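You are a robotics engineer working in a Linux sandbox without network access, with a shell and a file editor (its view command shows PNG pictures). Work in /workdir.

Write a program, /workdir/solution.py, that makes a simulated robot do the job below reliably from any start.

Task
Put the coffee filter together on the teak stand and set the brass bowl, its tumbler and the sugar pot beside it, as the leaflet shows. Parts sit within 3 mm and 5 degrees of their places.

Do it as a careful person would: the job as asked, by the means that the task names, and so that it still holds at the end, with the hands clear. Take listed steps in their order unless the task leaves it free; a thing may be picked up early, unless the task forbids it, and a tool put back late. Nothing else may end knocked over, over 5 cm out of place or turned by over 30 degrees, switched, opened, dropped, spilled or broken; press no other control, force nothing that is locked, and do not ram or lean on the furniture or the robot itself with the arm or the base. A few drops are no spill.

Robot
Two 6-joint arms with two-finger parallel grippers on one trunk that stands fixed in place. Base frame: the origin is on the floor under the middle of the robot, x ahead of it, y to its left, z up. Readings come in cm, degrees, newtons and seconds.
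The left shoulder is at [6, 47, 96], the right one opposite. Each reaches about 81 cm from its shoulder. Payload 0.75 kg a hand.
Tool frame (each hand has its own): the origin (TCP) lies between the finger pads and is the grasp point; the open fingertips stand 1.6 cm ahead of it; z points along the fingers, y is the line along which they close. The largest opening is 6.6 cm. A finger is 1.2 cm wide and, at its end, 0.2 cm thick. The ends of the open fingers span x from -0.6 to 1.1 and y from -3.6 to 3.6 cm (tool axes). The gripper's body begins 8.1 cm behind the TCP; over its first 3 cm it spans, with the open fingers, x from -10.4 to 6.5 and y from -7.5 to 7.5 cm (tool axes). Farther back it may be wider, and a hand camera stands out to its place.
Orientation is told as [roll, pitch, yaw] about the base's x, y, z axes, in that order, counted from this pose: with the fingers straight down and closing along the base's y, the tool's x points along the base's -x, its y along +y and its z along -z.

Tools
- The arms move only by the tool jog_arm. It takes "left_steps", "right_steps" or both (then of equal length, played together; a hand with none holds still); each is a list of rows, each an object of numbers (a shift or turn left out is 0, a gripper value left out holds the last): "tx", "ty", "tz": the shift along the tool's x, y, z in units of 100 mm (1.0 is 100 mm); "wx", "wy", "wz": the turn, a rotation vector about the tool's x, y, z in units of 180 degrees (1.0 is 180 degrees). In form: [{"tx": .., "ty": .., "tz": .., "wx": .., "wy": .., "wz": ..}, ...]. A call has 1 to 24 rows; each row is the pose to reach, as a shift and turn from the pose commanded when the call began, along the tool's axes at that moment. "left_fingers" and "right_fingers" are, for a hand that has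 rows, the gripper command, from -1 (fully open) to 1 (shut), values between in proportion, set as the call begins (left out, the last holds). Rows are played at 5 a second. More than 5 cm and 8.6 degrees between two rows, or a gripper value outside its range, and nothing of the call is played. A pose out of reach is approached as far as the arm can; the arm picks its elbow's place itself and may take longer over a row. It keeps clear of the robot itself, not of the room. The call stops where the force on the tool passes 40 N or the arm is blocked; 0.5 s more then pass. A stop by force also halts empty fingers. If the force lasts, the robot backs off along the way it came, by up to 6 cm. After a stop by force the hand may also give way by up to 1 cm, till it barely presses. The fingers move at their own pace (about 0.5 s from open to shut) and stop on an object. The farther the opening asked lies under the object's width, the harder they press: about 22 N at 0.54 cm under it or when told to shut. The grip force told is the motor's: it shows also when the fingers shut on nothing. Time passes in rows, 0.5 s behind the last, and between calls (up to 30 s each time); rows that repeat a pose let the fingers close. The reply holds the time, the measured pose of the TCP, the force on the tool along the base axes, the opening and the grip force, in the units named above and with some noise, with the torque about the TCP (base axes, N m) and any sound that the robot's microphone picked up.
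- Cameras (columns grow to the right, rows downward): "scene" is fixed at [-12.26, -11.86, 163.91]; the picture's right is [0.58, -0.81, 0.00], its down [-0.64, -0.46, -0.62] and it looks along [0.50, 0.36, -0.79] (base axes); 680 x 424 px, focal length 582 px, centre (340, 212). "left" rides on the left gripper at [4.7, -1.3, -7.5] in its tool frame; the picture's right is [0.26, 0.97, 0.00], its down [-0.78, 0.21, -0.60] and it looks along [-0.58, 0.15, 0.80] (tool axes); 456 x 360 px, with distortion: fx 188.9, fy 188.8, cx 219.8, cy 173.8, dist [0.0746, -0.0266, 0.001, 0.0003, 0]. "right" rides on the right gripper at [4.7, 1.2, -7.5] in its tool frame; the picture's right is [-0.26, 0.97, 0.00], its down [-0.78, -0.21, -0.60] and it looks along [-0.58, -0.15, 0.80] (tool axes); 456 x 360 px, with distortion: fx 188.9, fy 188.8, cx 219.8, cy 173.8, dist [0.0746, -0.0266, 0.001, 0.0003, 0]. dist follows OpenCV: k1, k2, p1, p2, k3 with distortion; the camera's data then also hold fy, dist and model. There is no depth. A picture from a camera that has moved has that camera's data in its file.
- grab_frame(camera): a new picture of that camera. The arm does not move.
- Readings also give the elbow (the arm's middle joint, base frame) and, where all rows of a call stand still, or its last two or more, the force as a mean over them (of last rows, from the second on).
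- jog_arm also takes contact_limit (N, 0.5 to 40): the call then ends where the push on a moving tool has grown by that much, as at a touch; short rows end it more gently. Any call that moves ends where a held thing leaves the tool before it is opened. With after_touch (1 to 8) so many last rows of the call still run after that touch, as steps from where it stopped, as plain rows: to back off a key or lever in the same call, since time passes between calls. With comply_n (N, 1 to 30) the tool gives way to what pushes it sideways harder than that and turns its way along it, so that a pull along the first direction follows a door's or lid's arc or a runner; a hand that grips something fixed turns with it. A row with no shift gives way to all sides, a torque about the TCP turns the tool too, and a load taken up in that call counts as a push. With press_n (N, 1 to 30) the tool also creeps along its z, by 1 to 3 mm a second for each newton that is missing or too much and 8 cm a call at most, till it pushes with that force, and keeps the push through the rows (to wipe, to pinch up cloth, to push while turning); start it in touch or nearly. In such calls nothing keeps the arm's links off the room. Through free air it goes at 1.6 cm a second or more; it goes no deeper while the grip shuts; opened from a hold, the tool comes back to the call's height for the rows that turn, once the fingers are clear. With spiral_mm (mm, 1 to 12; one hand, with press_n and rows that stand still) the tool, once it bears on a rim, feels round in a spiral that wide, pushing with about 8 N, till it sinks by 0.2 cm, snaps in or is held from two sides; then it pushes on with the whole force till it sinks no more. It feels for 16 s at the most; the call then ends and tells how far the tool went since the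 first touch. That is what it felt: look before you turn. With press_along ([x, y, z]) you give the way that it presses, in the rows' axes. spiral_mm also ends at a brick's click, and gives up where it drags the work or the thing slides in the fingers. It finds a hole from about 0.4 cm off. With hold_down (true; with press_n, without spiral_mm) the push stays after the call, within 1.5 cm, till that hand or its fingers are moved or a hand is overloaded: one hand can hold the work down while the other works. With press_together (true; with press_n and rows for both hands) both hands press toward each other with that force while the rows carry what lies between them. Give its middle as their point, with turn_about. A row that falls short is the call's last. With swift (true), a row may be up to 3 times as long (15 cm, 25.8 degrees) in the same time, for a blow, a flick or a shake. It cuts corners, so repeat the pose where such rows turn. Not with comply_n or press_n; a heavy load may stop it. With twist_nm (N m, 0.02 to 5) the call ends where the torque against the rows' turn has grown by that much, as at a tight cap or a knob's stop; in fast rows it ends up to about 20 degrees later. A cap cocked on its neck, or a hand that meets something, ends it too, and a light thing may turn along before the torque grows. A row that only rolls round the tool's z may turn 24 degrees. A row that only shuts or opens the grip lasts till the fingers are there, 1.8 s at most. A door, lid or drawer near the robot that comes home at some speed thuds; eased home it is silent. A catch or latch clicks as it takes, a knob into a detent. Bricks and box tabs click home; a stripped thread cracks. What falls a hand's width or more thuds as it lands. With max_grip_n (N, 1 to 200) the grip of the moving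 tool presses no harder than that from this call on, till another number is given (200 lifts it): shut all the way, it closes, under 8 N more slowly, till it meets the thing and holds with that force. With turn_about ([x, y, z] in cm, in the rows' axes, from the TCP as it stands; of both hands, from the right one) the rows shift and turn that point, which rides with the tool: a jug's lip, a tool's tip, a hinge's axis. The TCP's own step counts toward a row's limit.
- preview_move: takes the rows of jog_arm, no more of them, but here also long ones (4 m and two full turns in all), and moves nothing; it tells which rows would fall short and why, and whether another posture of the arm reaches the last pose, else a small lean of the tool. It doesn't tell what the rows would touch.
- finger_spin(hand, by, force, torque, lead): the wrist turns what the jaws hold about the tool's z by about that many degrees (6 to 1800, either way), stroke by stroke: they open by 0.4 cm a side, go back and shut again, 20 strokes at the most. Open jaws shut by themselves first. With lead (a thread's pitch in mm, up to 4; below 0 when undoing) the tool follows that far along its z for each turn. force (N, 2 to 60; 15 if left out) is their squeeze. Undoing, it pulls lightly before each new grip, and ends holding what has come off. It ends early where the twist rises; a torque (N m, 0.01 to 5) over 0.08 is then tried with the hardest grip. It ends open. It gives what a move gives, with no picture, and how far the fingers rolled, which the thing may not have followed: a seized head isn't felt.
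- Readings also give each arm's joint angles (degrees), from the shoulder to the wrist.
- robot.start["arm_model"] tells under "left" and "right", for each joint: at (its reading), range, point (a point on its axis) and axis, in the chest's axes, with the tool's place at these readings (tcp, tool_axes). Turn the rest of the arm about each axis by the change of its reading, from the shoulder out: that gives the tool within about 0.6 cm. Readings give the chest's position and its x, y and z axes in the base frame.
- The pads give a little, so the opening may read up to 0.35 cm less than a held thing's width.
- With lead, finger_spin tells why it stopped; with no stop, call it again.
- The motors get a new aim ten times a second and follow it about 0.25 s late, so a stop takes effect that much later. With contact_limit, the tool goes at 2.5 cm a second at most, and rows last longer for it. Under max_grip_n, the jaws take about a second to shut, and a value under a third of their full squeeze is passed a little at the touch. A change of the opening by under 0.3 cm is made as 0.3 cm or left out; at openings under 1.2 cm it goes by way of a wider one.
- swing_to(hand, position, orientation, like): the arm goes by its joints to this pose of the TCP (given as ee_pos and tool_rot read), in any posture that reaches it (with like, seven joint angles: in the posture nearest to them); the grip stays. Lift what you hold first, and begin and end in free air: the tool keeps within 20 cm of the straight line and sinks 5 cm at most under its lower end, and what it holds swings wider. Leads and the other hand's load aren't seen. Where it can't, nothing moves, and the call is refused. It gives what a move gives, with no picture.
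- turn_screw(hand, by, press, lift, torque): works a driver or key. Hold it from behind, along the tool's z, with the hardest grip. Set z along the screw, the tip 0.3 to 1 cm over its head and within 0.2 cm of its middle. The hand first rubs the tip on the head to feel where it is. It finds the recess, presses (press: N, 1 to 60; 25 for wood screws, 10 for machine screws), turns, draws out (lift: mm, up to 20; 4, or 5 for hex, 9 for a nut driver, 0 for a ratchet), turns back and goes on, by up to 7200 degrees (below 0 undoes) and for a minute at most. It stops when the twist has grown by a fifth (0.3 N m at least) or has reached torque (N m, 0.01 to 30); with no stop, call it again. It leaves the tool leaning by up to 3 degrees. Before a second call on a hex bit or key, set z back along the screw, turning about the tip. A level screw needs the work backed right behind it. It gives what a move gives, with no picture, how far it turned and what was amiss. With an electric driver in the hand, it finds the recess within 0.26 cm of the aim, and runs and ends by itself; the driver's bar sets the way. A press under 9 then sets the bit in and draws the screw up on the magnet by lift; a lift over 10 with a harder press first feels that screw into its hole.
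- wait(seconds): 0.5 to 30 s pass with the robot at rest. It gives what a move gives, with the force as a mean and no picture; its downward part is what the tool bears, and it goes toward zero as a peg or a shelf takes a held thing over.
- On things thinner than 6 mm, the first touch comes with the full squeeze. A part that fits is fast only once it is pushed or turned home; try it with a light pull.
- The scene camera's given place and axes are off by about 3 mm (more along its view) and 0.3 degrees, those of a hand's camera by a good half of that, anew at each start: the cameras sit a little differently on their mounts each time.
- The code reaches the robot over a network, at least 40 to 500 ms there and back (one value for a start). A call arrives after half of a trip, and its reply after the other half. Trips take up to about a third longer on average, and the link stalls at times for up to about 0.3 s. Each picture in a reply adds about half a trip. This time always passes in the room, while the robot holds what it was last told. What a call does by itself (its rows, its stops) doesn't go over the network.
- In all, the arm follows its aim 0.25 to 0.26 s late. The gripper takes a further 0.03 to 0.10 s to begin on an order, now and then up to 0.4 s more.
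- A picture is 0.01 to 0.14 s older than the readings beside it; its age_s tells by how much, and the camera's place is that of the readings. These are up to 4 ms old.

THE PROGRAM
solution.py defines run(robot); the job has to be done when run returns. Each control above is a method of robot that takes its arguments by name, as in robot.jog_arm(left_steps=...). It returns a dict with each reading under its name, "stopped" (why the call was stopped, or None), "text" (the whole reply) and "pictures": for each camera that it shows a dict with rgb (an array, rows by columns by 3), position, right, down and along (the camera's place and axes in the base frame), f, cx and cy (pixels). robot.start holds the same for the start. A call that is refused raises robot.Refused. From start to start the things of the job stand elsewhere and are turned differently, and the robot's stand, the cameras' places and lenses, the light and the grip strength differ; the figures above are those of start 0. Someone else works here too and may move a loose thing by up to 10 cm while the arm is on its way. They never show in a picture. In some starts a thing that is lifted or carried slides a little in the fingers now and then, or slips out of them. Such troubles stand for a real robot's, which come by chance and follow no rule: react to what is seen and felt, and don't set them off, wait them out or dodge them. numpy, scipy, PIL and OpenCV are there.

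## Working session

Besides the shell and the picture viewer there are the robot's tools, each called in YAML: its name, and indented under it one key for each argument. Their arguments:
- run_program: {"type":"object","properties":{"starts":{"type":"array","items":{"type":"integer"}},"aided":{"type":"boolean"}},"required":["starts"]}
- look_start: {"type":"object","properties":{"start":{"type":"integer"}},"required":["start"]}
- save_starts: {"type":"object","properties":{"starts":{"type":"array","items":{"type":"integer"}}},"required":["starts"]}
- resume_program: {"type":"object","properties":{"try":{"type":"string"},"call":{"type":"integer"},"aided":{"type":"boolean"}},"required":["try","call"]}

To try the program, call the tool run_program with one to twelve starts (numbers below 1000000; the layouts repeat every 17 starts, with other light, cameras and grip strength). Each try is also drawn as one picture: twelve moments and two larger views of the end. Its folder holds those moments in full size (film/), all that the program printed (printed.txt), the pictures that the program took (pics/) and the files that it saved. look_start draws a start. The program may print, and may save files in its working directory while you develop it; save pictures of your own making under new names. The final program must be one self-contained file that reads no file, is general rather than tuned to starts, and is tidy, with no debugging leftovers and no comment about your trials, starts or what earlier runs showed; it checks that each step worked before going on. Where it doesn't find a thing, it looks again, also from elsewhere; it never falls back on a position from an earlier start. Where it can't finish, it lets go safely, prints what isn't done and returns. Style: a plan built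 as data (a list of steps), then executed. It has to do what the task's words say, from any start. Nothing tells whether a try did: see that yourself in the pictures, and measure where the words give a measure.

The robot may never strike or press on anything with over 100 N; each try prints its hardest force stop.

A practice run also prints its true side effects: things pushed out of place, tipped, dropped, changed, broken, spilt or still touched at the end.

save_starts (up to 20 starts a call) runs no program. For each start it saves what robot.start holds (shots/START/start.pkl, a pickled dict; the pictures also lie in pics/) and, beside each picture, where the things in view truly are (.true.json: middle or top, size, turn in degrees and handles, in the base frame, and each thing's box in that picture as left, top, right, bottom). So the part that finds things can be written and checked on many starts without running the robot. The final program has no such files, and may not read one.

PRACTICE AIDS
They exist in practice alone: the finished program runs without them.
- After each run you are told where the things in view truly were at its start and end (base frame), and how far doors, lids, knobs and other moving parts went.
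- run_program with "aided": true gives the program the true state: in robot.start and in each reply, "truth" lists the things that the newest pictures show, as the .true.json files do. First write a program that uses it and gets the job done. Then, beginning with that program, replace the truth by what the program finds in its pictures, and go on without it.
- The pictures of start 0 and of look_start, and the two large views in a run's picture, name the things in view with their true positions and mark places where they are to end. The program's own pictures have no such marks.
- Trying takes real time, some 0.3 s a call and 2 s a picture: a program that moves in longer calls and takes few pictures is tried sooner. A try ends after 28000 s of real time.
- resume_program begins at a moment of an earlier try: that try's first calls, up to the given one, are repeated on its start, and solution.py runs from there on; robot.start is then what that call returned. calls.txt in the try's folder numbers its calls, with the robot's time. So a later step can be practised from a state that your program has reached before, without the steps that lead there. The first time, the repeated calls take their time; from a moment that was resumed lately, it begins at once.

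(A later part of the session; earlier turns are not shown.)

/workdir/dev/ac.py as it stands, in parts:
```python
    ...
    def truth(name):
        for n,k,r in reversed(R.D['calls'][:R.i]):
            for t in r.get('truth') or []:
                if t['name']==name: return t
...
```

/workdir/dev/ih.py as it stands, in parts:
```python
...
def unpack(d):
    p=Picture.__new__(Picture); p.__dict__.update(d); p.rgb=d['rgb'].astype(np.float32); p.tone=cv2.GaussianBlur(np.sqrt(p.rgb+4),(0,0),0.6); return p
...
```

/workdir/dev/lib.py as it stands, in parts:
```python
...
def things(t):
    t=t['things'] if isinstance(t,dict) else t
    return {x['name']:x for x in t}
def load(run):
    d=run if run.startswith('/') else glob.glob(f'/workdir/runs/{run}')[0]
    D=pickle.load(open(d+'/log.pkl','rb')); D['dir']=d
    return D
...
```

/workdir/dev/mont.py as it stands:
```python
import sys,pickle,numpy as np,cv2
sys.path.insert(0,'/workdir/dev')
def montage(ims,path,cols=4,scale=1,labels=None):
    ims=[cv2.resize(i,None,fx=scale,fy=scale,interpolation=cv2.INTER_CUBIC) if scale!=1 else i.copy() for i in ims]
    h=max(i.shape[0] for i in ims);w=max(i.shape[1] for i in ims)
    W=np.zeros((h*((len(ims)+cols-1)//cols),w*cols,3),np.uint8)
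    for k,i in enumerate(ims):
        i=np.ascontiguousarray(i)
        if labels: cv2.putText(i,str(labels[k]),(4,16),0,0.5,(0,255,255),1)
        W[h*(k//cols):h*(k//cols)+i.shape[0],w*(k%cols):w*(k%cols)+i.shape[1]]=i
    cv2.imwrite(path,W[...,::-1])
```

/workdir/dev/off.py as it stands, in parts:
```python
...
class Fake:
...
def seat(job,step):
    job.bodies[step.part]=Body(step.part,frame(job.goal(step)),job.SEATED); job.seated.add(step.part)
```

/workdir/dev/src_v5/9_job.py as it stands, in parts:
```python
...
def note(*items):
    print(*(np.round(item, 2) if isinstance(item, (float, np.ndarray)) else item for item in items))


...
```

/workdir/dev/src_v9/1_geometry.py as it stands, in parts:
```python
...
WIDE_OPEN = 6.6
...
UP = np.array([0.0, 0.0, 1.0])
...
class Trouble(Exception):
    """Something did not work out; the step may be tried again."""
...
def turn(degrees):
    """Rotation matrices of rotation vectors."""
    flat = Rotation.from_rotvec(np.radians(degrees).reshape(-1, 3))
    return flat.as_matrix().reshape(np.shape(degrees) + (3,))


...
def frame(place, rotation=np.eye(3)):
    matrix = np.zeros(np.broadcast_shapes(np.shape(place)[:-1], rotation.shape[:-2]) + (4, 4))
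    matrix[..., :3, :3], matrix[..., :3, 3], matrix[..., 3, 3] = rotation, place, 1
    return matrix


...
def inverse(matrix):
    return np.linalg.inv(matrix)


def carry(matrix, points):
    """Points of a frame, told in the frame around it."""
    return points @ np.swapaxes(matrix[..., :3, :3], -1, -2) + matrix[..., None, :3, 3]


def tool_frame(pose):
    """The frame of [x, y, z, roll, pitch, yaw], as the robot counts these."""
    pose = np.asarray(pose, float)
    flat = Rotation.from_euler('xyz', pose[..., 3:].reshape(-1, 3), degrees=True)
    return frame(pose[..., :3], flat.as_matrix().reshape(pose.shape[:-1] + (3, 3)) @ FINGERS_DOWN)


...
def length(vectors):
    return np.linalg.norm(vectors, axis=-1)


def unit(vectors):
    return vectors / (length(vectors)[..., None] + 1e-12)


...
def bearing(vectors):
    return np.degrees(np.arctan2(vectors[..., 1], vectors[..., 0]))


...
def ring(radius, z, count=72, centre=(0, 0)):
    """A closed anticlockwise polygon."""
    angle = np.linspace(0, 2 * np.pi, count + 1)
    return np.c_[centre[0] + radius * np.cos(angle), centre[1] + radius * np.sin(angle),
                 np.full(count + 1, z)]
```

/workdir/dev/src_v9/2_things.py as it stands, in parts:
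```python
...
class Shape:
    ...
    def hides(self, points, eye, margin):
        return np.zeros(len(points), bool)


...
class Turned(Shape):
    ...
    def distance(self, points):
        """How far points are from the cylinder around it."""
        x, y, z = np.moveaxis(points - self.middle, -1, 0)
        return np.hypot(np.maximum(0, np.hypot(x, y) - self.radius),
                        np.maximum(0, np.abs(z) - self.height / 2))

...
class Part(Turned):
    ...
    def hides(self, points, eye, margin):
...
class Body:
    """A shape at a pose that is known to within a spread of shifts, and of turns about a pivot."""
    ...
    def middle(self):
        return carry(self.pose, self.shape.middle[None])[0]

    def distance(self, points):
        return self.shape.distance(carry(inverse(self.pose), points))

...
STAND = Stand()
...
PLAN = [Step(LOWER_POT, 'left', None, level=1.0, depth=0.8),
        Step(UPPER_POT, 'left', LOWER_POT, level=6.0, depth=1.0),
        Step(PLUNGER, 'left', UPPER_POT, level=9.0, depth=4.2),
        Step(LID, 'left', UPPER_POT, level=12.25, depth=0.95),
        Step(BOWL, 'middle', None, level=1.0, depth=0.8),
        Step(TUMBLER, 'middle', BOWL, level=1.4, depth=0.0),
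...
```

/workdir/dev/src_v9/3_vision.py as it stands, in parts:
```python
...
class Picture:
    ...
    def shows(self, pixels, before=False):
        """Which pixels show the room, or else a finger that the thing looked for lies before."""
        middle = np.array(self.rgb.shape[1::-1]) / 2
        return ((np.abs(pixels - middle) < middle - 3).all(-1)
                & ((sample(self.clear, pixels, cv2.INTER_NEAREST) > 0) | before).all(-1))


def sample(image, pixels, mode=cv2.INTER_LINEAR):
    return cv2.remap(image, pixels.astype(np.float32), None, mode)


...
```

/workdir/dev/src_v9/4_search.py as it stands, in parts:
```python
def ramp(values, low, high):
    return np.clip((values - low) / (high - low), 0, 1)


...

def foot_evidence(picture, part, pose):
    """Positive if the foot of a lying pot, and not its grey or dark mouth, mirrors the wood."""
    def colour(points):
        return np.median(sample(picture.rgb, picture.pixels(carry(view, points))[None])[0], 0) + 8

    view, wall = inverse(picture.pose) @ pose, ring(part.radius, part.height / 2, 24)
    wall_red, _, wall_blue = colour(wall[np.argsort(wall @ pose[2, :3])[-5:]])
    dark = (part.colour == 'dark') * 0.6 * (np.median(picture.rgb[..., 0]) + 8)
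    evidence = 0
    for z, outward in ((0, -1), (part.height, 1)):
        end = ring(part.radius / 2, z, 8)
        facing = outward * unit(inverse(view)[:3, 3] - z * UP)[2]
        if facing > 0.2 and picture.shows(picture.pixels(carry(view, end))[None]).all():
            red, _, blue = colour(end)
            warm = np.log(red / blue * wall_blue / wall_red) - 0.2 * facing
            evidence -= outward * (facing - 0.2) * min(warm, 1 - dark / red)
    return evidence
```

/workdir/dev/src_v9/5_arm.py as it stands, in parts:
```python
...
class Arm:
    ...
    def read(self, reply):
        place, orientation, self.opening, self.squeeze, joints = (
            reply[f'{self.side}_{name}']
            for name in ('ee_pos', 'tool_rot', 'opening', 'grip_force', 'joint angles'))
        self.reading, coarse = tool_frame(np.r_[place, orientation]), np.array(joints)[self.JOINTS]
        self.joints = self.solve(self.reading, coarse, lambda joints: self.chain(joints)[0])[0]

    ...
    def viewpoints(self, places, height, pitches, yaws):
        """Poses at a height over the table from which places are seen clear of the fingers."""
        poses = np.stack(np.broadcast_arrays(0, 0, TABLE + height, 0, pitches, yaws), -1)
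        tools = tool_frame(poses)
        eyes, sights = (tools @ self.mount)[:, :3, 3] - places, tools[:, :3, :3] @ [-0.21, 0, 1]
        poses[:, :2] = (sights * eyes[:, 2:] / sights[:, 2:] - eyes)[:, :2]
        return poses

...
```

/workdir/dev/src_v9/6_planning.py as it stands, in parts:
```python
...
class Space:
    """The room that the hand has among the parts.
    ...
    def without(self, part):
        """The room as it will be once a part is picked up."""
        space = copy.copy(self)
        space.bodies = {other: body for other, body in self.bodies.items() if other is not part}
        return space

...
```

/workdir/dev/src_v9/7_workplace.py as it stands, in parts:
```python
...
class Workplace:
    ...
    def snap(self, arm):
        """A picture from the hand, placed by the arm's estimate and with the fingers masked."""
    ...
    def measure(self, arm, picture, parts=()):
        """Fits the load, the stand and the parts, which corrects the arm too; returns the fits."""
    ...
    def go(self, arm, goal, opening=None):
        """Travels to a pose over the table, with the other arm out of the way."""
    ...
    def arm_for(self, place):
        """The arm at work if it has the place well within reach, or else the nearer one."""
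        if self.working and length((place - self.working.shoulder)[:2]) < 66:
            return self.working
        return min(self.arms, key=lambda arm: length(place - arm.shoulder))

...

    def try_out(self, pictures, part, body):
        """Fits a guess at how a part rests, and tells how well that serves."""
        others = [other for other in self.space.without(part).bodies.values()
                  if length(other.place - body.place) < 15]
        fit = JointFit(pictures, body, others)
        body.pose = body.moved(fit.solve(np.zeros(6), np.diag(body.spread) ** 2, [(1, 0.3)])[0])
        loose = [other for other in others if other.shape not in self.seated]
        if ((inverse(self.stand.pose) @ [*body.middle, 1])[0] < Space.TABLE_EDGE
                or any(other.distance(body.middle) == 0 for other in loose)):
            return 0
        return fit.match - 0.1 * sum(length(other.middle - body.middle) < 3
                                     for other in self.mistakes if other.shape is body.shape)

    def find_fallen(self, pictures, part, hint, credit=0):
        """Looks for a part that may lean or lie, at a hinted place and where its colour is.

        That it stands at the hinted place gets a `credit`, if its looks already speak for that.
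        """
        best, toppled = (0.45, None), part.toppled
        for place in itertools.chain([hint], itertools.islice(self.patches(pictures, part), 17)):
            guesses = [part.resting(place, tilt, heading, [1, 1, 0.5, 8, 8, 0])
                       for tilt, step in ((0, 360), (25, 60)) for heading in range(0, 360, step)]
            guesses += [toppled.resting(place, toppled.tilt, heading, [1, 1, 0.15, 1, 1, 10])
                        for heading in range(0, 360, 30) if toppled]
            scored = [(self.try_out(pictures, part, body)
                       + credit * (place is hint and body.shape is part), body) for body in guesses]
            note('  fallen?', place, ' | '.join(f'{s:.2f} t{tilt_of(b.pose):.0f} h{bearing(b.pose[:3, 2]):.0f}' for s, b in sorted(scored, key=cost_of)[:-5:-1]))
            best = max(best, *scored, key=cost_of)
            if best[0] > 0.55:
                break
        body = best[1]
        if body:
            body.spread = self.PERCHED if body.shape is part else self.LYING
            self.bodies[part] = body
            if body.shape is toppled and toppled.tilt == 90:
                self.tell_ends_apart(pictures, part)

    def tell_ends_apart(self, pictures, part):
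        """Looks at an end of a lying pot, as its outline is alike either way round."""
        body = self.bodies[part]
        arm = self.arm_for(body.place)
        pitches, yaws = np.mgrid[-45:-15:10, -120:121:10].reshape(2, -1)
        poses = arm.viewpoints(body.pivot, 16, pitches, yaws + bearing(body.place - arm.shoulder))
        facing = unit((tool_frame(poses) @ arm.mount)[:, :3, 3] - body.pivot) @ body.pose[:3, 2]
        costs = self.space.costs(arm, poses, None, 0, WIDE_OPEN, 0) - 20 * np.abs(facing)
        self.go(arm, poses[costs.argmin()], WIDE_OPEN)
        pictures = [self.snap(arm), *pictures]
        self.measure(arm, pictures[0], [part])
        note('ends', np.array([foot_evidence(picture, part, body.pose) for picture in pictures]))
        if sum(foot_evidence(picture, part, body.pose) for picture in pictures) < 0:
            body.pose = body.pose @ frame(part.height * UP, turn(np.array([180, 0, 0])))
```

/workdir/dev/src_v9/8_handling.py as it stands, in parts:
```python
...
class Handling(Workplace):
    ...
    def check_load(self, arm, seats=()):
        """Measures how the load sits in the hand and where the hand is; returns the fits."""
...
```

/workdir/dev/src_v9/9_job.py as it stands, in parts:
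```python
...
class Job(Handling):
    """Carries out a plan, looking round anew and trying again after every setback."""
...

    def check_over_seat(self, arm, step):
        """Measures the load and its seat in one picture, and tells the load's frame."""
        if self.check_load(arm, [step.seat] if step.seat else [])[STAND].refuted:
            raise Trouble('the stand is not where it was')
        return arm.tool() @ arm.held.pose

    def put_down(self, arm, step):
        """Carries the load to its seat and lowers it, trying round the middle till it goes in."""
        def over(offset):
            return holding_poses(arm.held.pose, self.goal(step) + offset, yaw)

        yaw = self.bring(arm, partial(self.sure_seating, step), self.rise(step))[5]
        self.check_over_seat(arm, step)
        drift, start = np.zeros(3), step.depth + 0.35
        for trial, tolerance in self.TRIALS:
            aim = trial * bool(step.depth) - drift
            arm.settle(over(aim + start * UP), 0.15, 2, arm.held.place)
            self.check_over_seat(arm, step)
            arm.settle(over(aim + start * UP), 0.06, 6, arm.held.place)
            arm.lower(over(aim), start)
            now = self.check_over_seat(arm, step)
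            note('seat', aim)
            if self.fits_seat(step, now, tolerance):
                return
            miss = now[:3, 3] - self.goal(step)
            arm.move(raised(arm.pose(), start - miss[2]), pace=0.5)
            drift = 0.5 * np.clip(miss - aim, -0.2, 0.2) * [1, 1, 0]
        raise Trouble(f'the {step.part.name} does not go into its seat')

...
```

View /workdir/runs/040_start271/film.png

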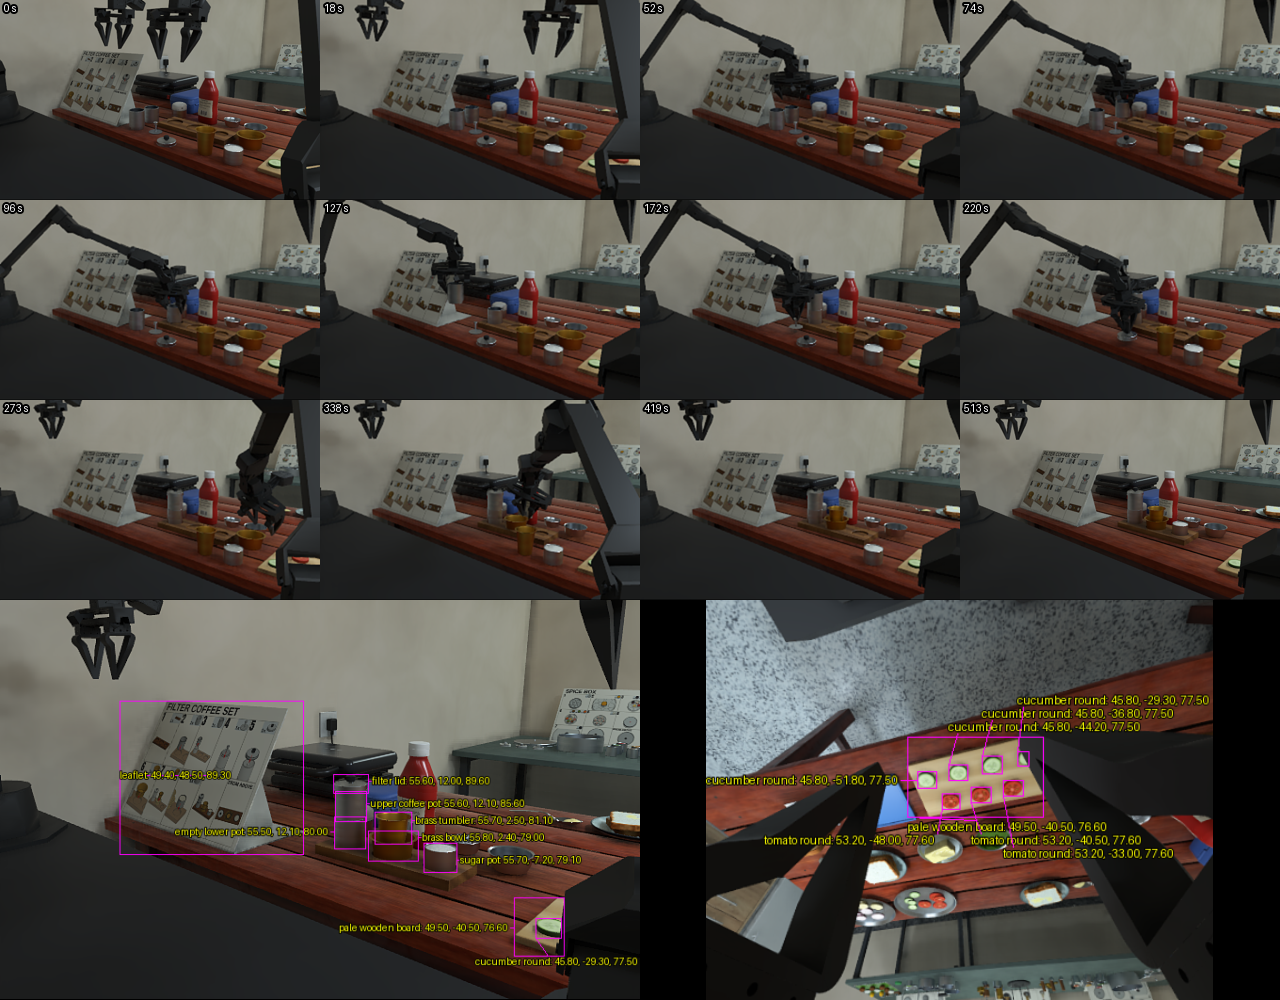

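```bash
cd /workdir && cat > dev/io.py <<'E'
import os
from lib import *
Y={'empty lower pot':9.6,'upper coffee pot':9.6,'coffee plunger':9.6,'filter lid':9.6,'brass bowl':0,'brass tumbler':0,'sugar pot':-9.6}
for pat in sys.argv[1:]:
  for d in sorted(glob.glob('/workdir/runs/'+pat)):
    try: D=load(d)
    except Exception: continue
    st=things(D['start'].get('truth') or [])
    for c in D['calls']: st.update(things(c[2].get('truth') or []))
    if 'teak coffee stand' not in st: continue
    S=st['teak coffee stand']; a=np.radians(S['yaw']+90); R=np.array([[np.cos(a),-np.sin(a)],[np.sin(a),np.cos(a)]]); c=np.array(S['centre'][:2])
    if S['yaw']==-90 and abs(c[1]*10%10-3)<.1: c[1]-=.05
    print(d[-12:],' '.join('%5.1f'%(10*length(np.array(st[n]['centre'][:2])-c-R@[0,y])) for n,y in Y.items() if n in st))
E
mv dev/io.py dev/iq.py; python dev/iq.py '03[0-9]_*' '04*'
```

```text
030_start211   0.5   0.5   1.1   0.5   0.5   1.1   0.5
030_start224   1.1   0.5   1.1   0.5   1.1   0.5   1.8
030_start225   0.5   1.1   1.1   0.5   1.8   1.1   0.5
030_start228   0.3   0.3   0.3   1.3   0.0   1.0   2.0
031_start224   1.1   0.5   1.1   1.1   0.5   0.5   1.1
031_start227   0.5   1.1   1.1   0.5   0.5   0.5   1.5
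031_start228   0.5   1.5   1.5   0.5   0.5   1.1   0.5
031_start230   1.0   1.0   1.4   0.0   1.0   1.0   1.4
033_start236   0.3   1.3   1.7   0.3   1.0   2.2   1.1
033_start241   1.8   1.8   1.8   1.8   1.1   0.5   0.5
034_start222   0.5   0.5   0.5   0.5   0.5 349.4 156.5
034_start229   0.5   0.5 486.6 159.9 199.6 163.7 150.3
034_start231  92.5 162.7 143.4 167.2 199.6 161.7 176.6
034_start241   0.5   0.5   1.1   0.5   1.1   1.1   1.1
035_start226   1.1   1.1   2.1 400.0 199.6 171.3 166.3
035_start229   1.7   2.9   1.9   1.7   1.0   1.0   1.7
035_start231   0.5   1.1 168.0 166.4 199.6 160.8 175.8
035_start232   1.1   1.1   3.4   0.5   0.5   1.1   0.5
036_start226   0.5   0.5   1.8   0.5   0.5   1.5   0.5
036_start231   0.5   1.1   1.1   1.1   0.5   1.8   1.5
038_start249   1.1   1.1   2.5   1.1   1.1   1.5   1.1
038_start251   1.0   0.0   0.0   0.0   1.4   2.2   2.2
038_start254   1.1   1.8   1.8   1.1   0.5   0.5   1.1
040_start261   1.2 126.2 128.6 171.1 205.0 175.7 195.1
040_start262   1.8   1.5   1.8   1.5   0.5   1.8   0.5
040_start268   1.8   1.8   0.5   1.1   0.5   1.1   1.1
040_start271   0.3   0.7   1.9   1.2   1.4   0.0   2.0
```

```bash
cd /workdir && python - <<'E'
import re
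def sub(path,old,new):
    s=open(path).read(); assert s.count(old)==1,(path,old[:50],s.count(old)); open(path,'w').write(s.replace(old,new))
s=open('src/4_search.py').read()
i=s.index('def foot_evidence')
s=s[:i]+'''def colour_of(picture, points, others):
    """The colour of points as far as the other bodies leave them in view, or None."""
    pixels = picture.pixels(carry(inverse(picture.pose), points))[None]
    shown = picture.shows(pixels)[0]
    for other in others:
        back = inverse(other.pose)
        shown &= ~other.shape.hides(carry(back, points), (back @ picture.pose)[:3, 3], 0.3)
    return np.median(sample(picture.rgb, pixels)[0, shown], 0) + 8 if shown.sum() > 2 else None


def foot_evidence(picture, part, pose, others):
    """Positive if a lying pot's foot mirrors the wood, whereas its mouth is grey or dark."""
    wall = carry(pose, ring(part.radius, part.height / 2, 24))
    wall = colour_of(picture, wall[np.argsort(wall[:, 2])[-5:]], others)
    eye, evidence = (inverse(pose) @ picture.pose)[:3, 3], 0
    for z, outward in ((0, -1), (part.height, 1)):
        facing = outward * unit(eye - z * UP)[2]
        end = colour_of(picture, carry(pose, ring(part.radius / 2, z, 8)[1:]), others)
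        if facing > 0.2 and end is not None and wall is not None:
            warm = np.log(end[0] / end[2] * wall[2] / wall[0]) - 0.2 * facing
            bright = np.log(end[0] / np.sqrt(wall[0] * (np.median(picture.rgb[..., 0]) + 8)) / 0.35)
            evidence -= outward * (facing - 0.2) * (bright if part.colour == 'dark' else warm)
    return evidence


'''
open('src/4_search.py','w').write(s)

sub('src/7_workplace.py','''    def try_out(self, pictures, part, body):
        """Fits a guess at how a part rests, and tells how well that serves."""
''','''    def try_out(self, pictures, part, body, may_nest=False):
        """Fits a guess at how a part rests, and tells how well that serves.

        It can't be where another part is, unless it `may_nest` in a seated one.
        """
''')
sub('src/7_workplace.py','''        loose = [other for other in others if other.shape not in self.seated]
''','''        solid = [other for other in others if not (may_nest and other.shape in self.seated)]
''')
sub('src/7_workplace.py','for other in loose)):','for other in solid)):')
sub('src/7_workplace.py','''            scored = [(self.try_out(pictures, part, body)
''','''            scored = [(self.try_out(pictures, part, body, may_nest=place is hint)
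''')
s=open('src/7_workplace.py').read()
i=s.index('    def tell_ends_apart')
s=s[:i]+'''    def view_end(self, part):
        """A close picture of an end of a lying part, past what stands around it."""
        body, others = self.bodies[part], self.space.without(part).bodies.values()
        arm, axis = self.arm_for(body.place), body.pose[:3, 2]
        pitches, yaws = np.mgrid[-45:-15:10, -120:121:10].reshape(2, -1)
        poses = arm.viewpoints(body.pivot, 16, pitches, yaws + bearing(body.place - arm.shoulder))
        eyes = (tool_frame(poses) @ arm.mount)[:, :3, 3]
        facing = unit(eyes - body.pivot) @ axis
        sights = np.linspace(body.pivot + np.outer(np.sign(facing), part.height / 2 * axis), eyes)
        costs = (self.space.costs(arm, poses, None, 0, WIDE_OPEN, 0) - 20 * np.abs(facing)
                 + sum(8 * ramp(other.distance(sights).min(0), 1.5, 0) for other in others))
        self.go(arm, poses[costs.argmin()], WIDE_OPEN)
        picture = self.snap(arm)
        self.measure(arm, picture, [part])
        return picture

    def tell_ends_apart(self, pictures, part):
        """Decides which way round a pot lies, which its outline alone hardly tells."""
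        def merit(way):
            return 2 * self.try_out(pictures, part, way) + sum(
                foot_evidence(picture, part, way.pose, others) for picture in pictures)

        pictures = [self.view_end(part), *pictures]
        body, others = self.bodies[part], self.space.without(part).bodies.values()
        other_way = copy.copy(body)
        other_way.pose = body.pose @ frame(part.height * UP, turn(np.array([180, 0, 0])))
        note('ends', merit(copy.copy(body)), merit(copy.copy(other_way)), np.array([foot_evidence(picture, part, body.pose, others) for picture in pictures]))
        self.bodies[part] = max(body, other_way, key=merit)


'''
open('src/7_workplace.py','w').write(s)

sub('src/9_job.py','''    def check_over_seat(self, arm, step):
        """Measures the load and its seat in one picture, and tells the load's frame."""
        if self.check_load(arm, [step.seat] if step.seat else [])[STAND].refuted:
            raise Trouble('the stand is not where it was')
''','''    def check_over_seat(self, arm, step, seat_in_view=False):
        """Measures the load and its seat in one picture, and tells the load's frame."""
        fits = self.check_load(arm, [step.seat] if step.seat else [])
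        if fits[STAND].refuted:
            raise Trouble('the stand is not where it was')
        if seat_in_view and fits[step.seat].count > 30 and fits[step.seat].match < 0.25:
            raise Trouble(f'the {step.seat.name} is not where it was')
''')
sub('src/9_job.py','''        self.check_over_seat(arm, step)
        drift,''','''        self.check_over_seat(arm, step, seat_in_view=bool(step.seat))
        drift,''')
E
tail -c 200 dev/src_v9/4_search.py | od -c | tail -3; tail -c 100 dev/src_v9/7_workplace.py | od -c | tail -3
cat > dev/ii.py <<'E'
import sys; sys.argv=sys.argv[:1]
from ih import *
from off import *
for f in sorted(glob.glob('/workdir/dev/ends/*.pkl')):
    if '231' in f: continue
    c=load(f) if False else None
    c=pickle.load(open(f,'rb')); c['survey']=[unpack(p) for p in c['survey']]; c['close']=[(unpack(p),q) for p,q in c['close']]
    BY={s.part.name:s.part for s in PLAN}; part=BY[c['part']]
    job=Job(Fake(0),PLAN); job.stand=Body(STAND,c['stand'],job.CREEP)
    job.bodies={BY[n]:Body(BY[n],p,job.STANDING) for n,p in c['bodies'].items()}; job.seated={BY[n] for n in c['seated']}
    job.space=Space(job.stand,job.bodies)
    flip=frame(part.height*UP,turn(np.array([180,0,0])))
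    pose=c['close'][0][1]; truth=c['chosen']@flip if '261' in f else c['chosen']
    if pose[:3,2]@truth[:3,2]<0: pose=pose@flip
    job.bodies[part]=Body(part.toppled,pose,job.LYING,carry(pose,part.middle[None])[0])
    job.view_end=lambda part:c['close'][0][0]
    job.tell_ends_apart.__func__.__globals__['note']=lambda *a:print(f[18:],*a)
    job.tell_ends_apart(c['survey'],part); print('   right' if job.bodies[part].pose[:3,2]@truth[:3,2]>0 else '   WRONG')
E
export OMP_NUM_THREADS=1 OPENBLAS_NUM_THREADS=1; python dev/ii.py
```

```text
0000260   )  \n                   r   e   t   u   r   n       e   v   i
0000300   d   e   n   c   e  \n  \n  \n
0000310
0000120   a   y   (   [   1   8   0   ,       0   ,       0   ]   )   )
0000140   )  \n  \n  \n
0000144
027_start11_166.pkl ends 1.5863730109449894 0.6793721663082972 [0.08 0.   0.02 0.   0.   0.   0.   0.   0.22 0.08 0.  ]
   right
027_start1_108.pkl ends 2.9657017285651115 -0.9394906212756156 [0.45 0.   0.43 0.   0.1  0.   0.   0.   0.27 0.47 0.09]
   right
034_start222_72.pkl ends 1.2573906286033874 1.0050016749112778 [0.08 0.   0.   0.   0.05 0.   0.   0.   0.   0.   0.  ]
   right
036_start226_105.pkl ends 1.422101243546904 0.5594351218777205 [ 0.2   0.    0.    0.01  0.    0.    0.    0.    0.   -0.    0.  ]
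   right
040_start261_107.pkl ends 1.572749372474826 0.8293154408545815 [0.16 0.   0.   0.   0.15 0.01 0.   0.   0.   0.   0.09]
   right
```

```bash
cd /workdir && cat > dev/ir.py <<'E'
import os
from lib import *
for run in sys.argv[2:]:
    D=load(run); last=None
    L=open(D['dir']+'/notes.txt').read().split('\n')
    print(run)
    for i,c in enumerate(D['calls'],1):
        t=things(c[2].get('truth') or []).get(sys.argv[1])
        if t and t['centre']!=last and t['centre'][2]>86.5 and t['centre'][2]<89:
            last=t['centre']; print('  ',i,c[0],last,t['tilt'])
    print('\n'.join(l for l in L if 'plunger' in l or ' off ' in l)[:2500])
E
python dev/ir.py 'coffee plunger' 035_start232 038_start249 | cut -c1-170
```

```text
035_start232
   216 jog_arm [55.3, 12.0, 88.3] 0
   217 jog_arm [55.5, 11.8, 87.0] 0
   225 jog_arm [55.4, 11.9, 88.7] 1
   226 jog_arm [55.2, 12.0, 87.0] 0
94    off [ 0.08 -0.09  0.01] [ 0.08 -0.09  0.01] 0.07
97    off [ 0.05 -0.12 -0.  ] [ 0.05 -0.12 -0.  ] 0.15
131    off [ 0.13 -0.12 -0.04] [ 0.05 -0.03 -0.04] 0.17
143    off [ 0.   -0.07 -0.03] [ 0.01 -0.06 -0.03] 0.14
146    off [-0.02 -0.09 -0.02] [-0.01 -0.08 -0.02] 0.18
146 grasp plunger 0.49 left 3.4 [ 42.14  11.67  79.96   0.   -15.     0.  ]
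148 sight plunger 0.79538107 [42.45 11.34 76.  ] 0.0 0.56
150 sight plunger 0.8112886 [42.46 11.36 76.  ] 0.0 0.02
165 SETBACK the plunger has slipped out
169 inspect plunger True -0.047659487
185 grasp plunger 0.51 left 3.4 [ 42.3   11.8   80.18   0.18 -15.78  -0.05]
187 sight plunger 0.815104 [42.34 11.84 75.98] 0.36 0.28
190 sight plunger 0.7915613 [42.39 11.84 75.93] 0.16 0.06
218    off [ 0.11 -0.11  0.01] [ 0.18 -0.15  0.01] 0.48
227    off [-0.17  0.17  0.03] [-0.05  0.07  0.03] 0.49
230 sight plunger 0.7478986 [55.77 12.12 84.92] 0.47 0.15
230    off [-0.16  0.12 -0.08] [-0.04  0.03 -0.08] 0.47
317    off [-0.07  0.02  0.08] [ 0.05 -0.05  0.08] 0.33
320    off [-0.1   0.04 -0.08] [ 0.01 -0.04 -0.08] 0.76
398    off [0.08 0.08 0.06] [0.08 0.08 0.06] 0.35
401    off [ 0.02  0.03 -0.08] [ 0.02  0.03 -0.08] 0.48
435    off [0.17 0.1  0.  ] [0.08 0.06 0.  ] 0.45
442    off [ 0.02  0.01 -0.01] [-0.05 -0.05 -0.01] 0.24
445    off [0.04 0.55 0.02] [-0.02  0.49  0.02] 0.09
456    off [-0.01  0.54 -0.01] [-0.08  0.48 -0.01] 0.33
479    off [-0.06 -0.02 -0.03] [-0.05 -0.08 -0.03] 0.24
482    off [-0.12  0.05 -0.04] [-0.11 -0.02 -0.04] 0.47
513    off [ 0.08  0.07 -0.02] [ 0.08  0.07 -0.02] 0.41
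516    off [-0.    0.06 -0.03] [-0.    0.06 -0.03] 0.47
038_start249
   120 jog_arm [55.4, 12.0, 88.4] 1
   121 jog_arm [55.4, 11.9, 87.0] 0
   123 jog_arm [55.4, 12.0, 87.0] 0
   205 jog_arm [55.3, 12.0, 87.0] 0
48    off [-0.01 -0.01  0.02] [-0.01 -0.01  0.02] 0.07
51    off [-0.03 -0.02 -0.01] [-0.03 -0.02 -0.01] 0.33
85    off [ 0.02 -0.03 -0.03] [ 0.02 -0.01 -0.03] 0.06
88    off [-0.   -0.05  0.01] [ 0.   -0.03  0.01] 0.12
88 grasp plunger 0.49 left 3.4 [ 42.14  11.67  79.96   0.   -15.     0.  ]
90 sight plunger 0.8225771 [42.42 11.35 75.99] 0.0 0.52
93 sight plunger 0.7968652 [42.46 11.32 75.99] 0.0 0.05
122    off [ 0.1   0.02 -0.09] [ 0.13  0.03 -0.09] 0.21
125 sight plunger 0.72581285 [55.9  12.11 84.85] 0.14 0.09
125    off [-0.01  0.12 -0.15] [ 0.02  0.13 -0.15] 0.14
160    off [-0.08  0.01 -0.01] [-0.01 -0.02 -0.01] 1.05
163    off [-0.11  0.01 -0.05] [-0.05 -0.01 -0.05] 0.6
206    off [-0.05  0.04  0.04] [-0.05  0.04  0.04] 0.57
209    off [-0.02  0.04  0.01] [-0.02  0.04  0.01] 0.24
247    off [-0.01 -0.15  0.  ] [ 0.01 -0.11  0.  ] 0.34
250    off [-0.   -0.09 -0.01] [ 0.03 -0.05 -0.01] 0.17
289    off [-0.11  0.05  0.01] [-0.11  0.05  0.01] 0.38
292    off [-0.07  0.03  0.  ] [-0.07  0.03  0.  ] 0.18
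```

```bash
cd /workdir && cat > dev/is.py <<'E'
import glob,re,sys,os,numpy as np
rows=[]
for pat in sys.argv[1:]:
  for d in sorted(glob.glob('/workdir/runs/'+pat)):
    if not os.path.exists(d+'/notes.txt'): continue
    L=open(d+'/notes.txt').read().split('\n'); seq=None
    for k,l in enumerate(L):
        g=re.match(r'(\d+) grasp (\D+?) [\d.-]+ ',l)
        if g: seq=[]; rows.append((g[2],d[-12:],seq))
        if re.match(r'\d+ seat ',l) and 'off' in L[k+1]:
            v=[float(x) for x in re.findall(r'-?\d+\.?\d*(?:e-?\d+)?',L[k+1].split('off')[1])]
            seq.append((round(np.hypot(*v[:2]),2),round(np.hypot(*v[3:5]),2),v[2]))
rows=[r for r in rows if r[2]]
print(len(rows),'seatings;',sum(len(r[2])>1 for r in rows),'with retries')
for r in sorted(rows):
    if len(r[2])>1: print(r[0],r[1],' '.join('%.2f/%.2f%s'%(a,b,'^' if z>.28 else '') for a,b,z in r[2]))
E
mv dev/is.py dev/it.py; python dev/it.py '02[6-9]_*' '03*' '04*'
```

```text
360 seatings; 57 with retries
brass bowl 028_start211 0.22/0.22 0.05/0.05
brass bowl 028_start213 0.16/0.16 0.13/0.13
brass bowl 029_start224 0.15/0.15^ 0.07/0.07
brass bowl 030_start211 0.22/0.22 0.17/0.17
brass bowl 030_start224 0.15/0.15^ 0.07/0.07
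brass bowl 033_start236 0.06/0.06^ 0.14/0.14^ 0.24/0.24^ 0.23/0.23^ 0.17/0.17
brass bowl 040_start271 0.21/0.21^ 0.11/0.11
brass tumbler 028_start219 0.17/0.08 0.10/0.06
brass tumbler 029_start227 0.20/0.25 0.06/0.06
brass tumbler 029_start230 0.10/0.20 0.09/0.16
brass tumbler 030_start225 0.16/0.01 0.56/0.39 0.10/0.27 0.22/0.04
brass tumbler 033_start241 0.21/0.19 0.09/0.10
brass tumbler 035_start229 0.15/0.25 0.07/0.07
brass tumbler 035_start232 0.20/0.10 0.02/0.07
brass tumbler 038_start254 0.19/0.17 0.10/0.14
brass tumbler 040_start262 0.24/0.30 0.08/0.04
brass tumbler 040_start268 0.23/0.16 0.01/0.07
lid 029_start228 0.13/0.16 0.06/0.04
lid 030_start224 0.29/0.26^ 0.27/0.23^ 0.37/0.34^ 0.18/0.21^ 0.14/0.09^ 0.08/0.02
lid 034_start222 0.17/0.16 0.07/0.06
lower pot 029_start224 0.16/0.16^ 0.03/0.03
lower pot 029_start228 0.37/0.37 0.04/0.04
lower pot 030_start228 0.27/0.27 0.09/0.09
lower pot 031_start228 0.21/0.21^ 0.13/0.13
lower pot 031_start230 0.16/0.16 0.10/0.10
lower pot 033_start236 0.17/0.17 0.08/0.08
lower pot 035_start229 0.19/0.19 0.05/0.05
lower pot 035_start231 0.20/0.20 0.04/0.04
lower pot 040_start271 0.22/0.22 0.19/0.19
plunger 028_start210 0.22/0.13 0.13/0.06
plunger 028_start213 0.18/0.11 0.06/0.14
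plunger 028_start219 0.21/0.20 0.10/0.13
plunger 029_start223 0.27/0.16 0.04/0.05
plunger 029_start224 0.16/0.14 0.10/0.10
plunger 031_start224 0.19/0.22 0.09/0.11
plunger 031_start230 0.19/0.15 0.14/0.04
plunger 035_start232 0.16/0.23 0.24/0.09
plunger 040_start262 0.19/0.09 0.05/0.05
sugar pot 028_start210 0.18/0.18 0.03/0.03
sugar pot 029_start225 0.18/0.18 0.09/0.09
sugar pot 029_start226 0.08/0.08^ 0.09/0.09
sugar pot 029_start230 0.19/0.19 0.18/0.18
sugar pot 030_start228 0.16/0.16 0.11/0.11
sugar pot 031_start230 0.16/0.16 0.14/0.14
sugar pot 033_start236 0.19/0.19 0.13/0.13
sugar pot 035_start229 0.39/0.39 0.37/0.37 0.47/0.47 0.34/0.34 0.09/0.09^ 0.41/0.41
sugar pot 038_start254 0.19/0.19 0.06/0.06
upper pot 028_start214 0.16/0.04 0.10/0.03
upper pot 028_start219 0.18/0.08 0.11/0.05
upper pot 029_start222 0.21/0.01 0.13/0.06
upper pot 029_start231 0.16/0.22 0.04/0.01
upper pot 031_start224 0.22/0.06 0.04/0.17
upper pot 031_start227 0.18/0.11 0.01/0.06
upper pot 034_start241 0.21/0.11 0.04/0.03
upper pot 035_start226 0.20/0.11 0.07/0.05
upper pot 035_start232 0.18/0.06 0.07/0.06
upper pot 040_start261 0.05/0.19 0.06/0.14
```

```bash
cd /workdir && cat runs/039_start261/printed.txt; head -5 runs/039_start261/calls.txt | cut -c1-200; wc -l runs/039_start26[12]/calls.txt; ls runs/039_start261/pics | wc -l; cat dev/pl.py dev/pm.py
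```

```text
Setback: the brass bowl does not go into its seat
All parts are in their places.
1 0.8 s swing_to
2 5.3 s jog_arm
3 6.2 s swing_to
4 10.2 s jog_arm
5 10.3 s grab_frame
  407 runs/039_start261/calls.txt
  445 runs/039_start262/calls.txt
  852 total
278
"""python pl.py 'GLOB': for each pure run, the last close pictures over the filter stack before the lid goes on"""
import sys,glob,json,re
from lib import *
S={**dict.fromkeys((0,1,2,3,5,10,12,13),(50.5,17.25)),**dict.fromkeys((4,6,7,14,15),(45.5,2.25)),8:(45.5,12.25),9:(45.5,12.25),11:(55.5,2.25),16:(55.5,2.25)}
ims=[];labels=[]
for d in sorted(glob.glob('/workdir/runs/'+sys.argv[1])):
    s=np.array(S[int(d.split('start')[1])%17]); top=np.r_[s+[0,9.6],89.2]
    rows=[]
    for f in sorted(glob.glob(d+'/pics/*_[lr]*.json'),key=lambda f:int(f.split('/')[-1].split('_')[0])):
        j=json.load(open(f)); rows.append((f,j,np.linalg.norm(np.array(j['position'])-top)))
    # visits to the stack: runs of pictures taken within 15 cm of its top
    visits=[];cur=[]
    for r in rows:
        if r[2]<15.5: cur.append(r)
        elif cur: visits.append(cur); cur=[]
    print(d[-8:],[(v[0][0].split('/')[-1][:3],v[-1][0].split('/')[-1][:3],round(v[-1][1]['position'][2]-76,1)) for v in visits])
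"""python pm.py run_start/pic[:box] ... : raw pictures by file number -> pics/crop.png"""
import sys,glob
from mont import *
ims=[];labels=[]
for a in sys.argv[1:]:
    r,n=a.split('/'); n,_,b=n.partition(':')
    f=[f for f in glob.glob(f'/workdir/runs/{r}/pics/*.png') if int(f.split('/')[-1].split('_')[0])==int(n)][0]
    im=cv2.imread(f)[...,::-1]
    if b:
        x0,y0,x1,y1=map(int,b.split(',')); im=im[y0:y1,x0:x1]
    s=min(380/im.shape[1],300/im.shape[0])
    ims.append(cv2.resize(((im/255.)**.55*255).astype('uint8'),None,fx=s,fy=s,interpolation=cv2.INTER_CUBIC)); labels.append(r[-3:]+'/'+n)
montage(ims,'/workdir/pics/crop.png',cols=4,labels=labels)
```

```bash
cd /workdir && python - <<'E'
import glob,json,numpy as np
for run in ('039_start261','039_start262'):
    print(run); out=[]
    for f in sorted(glob.glob(f'runs/{run}/pics/*_[lr]*.json'),key=lambda f:int(f.split('/')[-1].split('_')[0])):
        j=json.load(open(f)); p=np.array(j['position'])
        if p[2]<92 and np.hypot(p[0]-38,p[1]-2)<10: out.append(f.split('/')[-1][:5]+str(np.round(p,1).tolist()).replace(' ',''))
    print(' '.join(out))
E
```

```text
039_start261
055_l[38.5,10.6,88.1] 056_l[38.5,10.6,88.1] 058_l[38.8,10.5,87.2] 064_l[38.9,10.5,85.9] 068_l[37.0,10.3,90.6] 224_r[39.3,-6.3,89.5] 226_r[39.3,-2.7,89.5] 228_r[39.2,1.0,89.5] 229_r[39.2,1.0,89.5] 231_r[39.2,0.9,88.4] 234_r[39.4,1.0,87.4] 238_r[39.3,0.9,88.0] 244_r[39.4,1.0,87.4] 248_r[39.5,1.0,88.2] 257_r[39.4,1.0,87.4] 260_r[39.4,1.0,88.4] 263_r[39.4,1.1,87.4] 267_r[39.3,1.0,88.2] 271_r[39.3,1.0,87.4] 276_r[39.5,1.1,88.5] 284_r[39.4,1.0,87.4] 286_r[39.3,1.0,88.1] 288_r[39.3,1.0,90.3] 290_r[36.6,1.4,90.6] 293_r[33.8,1.6,90.7] 295_r[30.9,2.0,90.8] 297_r[28.0,2.3,90.7] 347_r[30.8,0.3,89.6] 349_r[33.4,-0.3,89.6] 351_r[36.2,-0.8,89.8] 353_r[39.0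,-1.5,89.6] 355_r[38.9,-1.5,88.2] 356_r[38.9,-1.4,88.2] 358_r[38.9,-1.4,87.5] 365_r[39.0,-1.3,86.3] 368_r[38.0,-2.0,89.9] 396_r[40.1,3.0,90.2] 399_r[40.2,3.0,90.0]
039_start262
047_l[38.4,11.6,88.4] 048_l[38.4,11.6,88.4] 052_l[38.5,11.6,87.6] 059_l[38.5,11.6,86.4] 063_l[38.4,11.6,87.7] 069_l[38.3,11.7,86.4] 072_l[36.6,11.8,90.2] 246_r[37.8,-7.1,90.2] 248_r[38.4,-3.6,90.2] 250_r[38.8,0.1,90.2] 252_r[38.9,0.2,88.5] 253_r[39.0,0.2,88.5] 255_r[39.2,0.3,87.9] 263_r[39.4,0.7,86.4] 268_r[39.3,0.5,86.9] 276_r[39.4,0.6,86.4] 280_r[39.5,0.5,87.2] 289_r[39.5,0.6,86.5] 292_r[39.5,0.7,87.4] 300_r[39.4,0.8,86.4] 304_r[39.2,0.5,87.2] 307_r[39.4,0.6,86.4] 310_r[39.4,0.3,87.4] 318_r[39.4,0.4,86.7] 320_r[39.4,0.4,87.1] 322_r[39.4,0.4,88.6] 325_r[36.9,1.6,88.7] 327_r[34.7,2.7,88.9] 329_r[32.6,3.7,89.0] 331_r[30.4,4.5,88.9] 383_r[28.8,0.7,91.2] 385_r[32.1,0.4,91.2] 387_r[35.0,0.2,91.2] 389_r[38.3,0.0,91.2] 391_r[38.3,-0.0,88.1] 392_r[38.3,-0.0,88.1] 396_r[38.8,0.1,87.8] 403_r[38.7,-0.0,86.6] 406_r[37.8,-0.8,90.2] 434_r[39.9,2.8,90.9] 443_r[39.8,2.7,90.4]
```

```bash
cd /workdir && python dev/pm.py 039_start261/229 039_start261/231 039_start261/234 039_start261/257 039_start261/355 039_start261/365 039_start262/253 039_start262/263 039_start262/289 039_start262/318 039_start262/392 039_start262/403
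```

```text
(no output)
```

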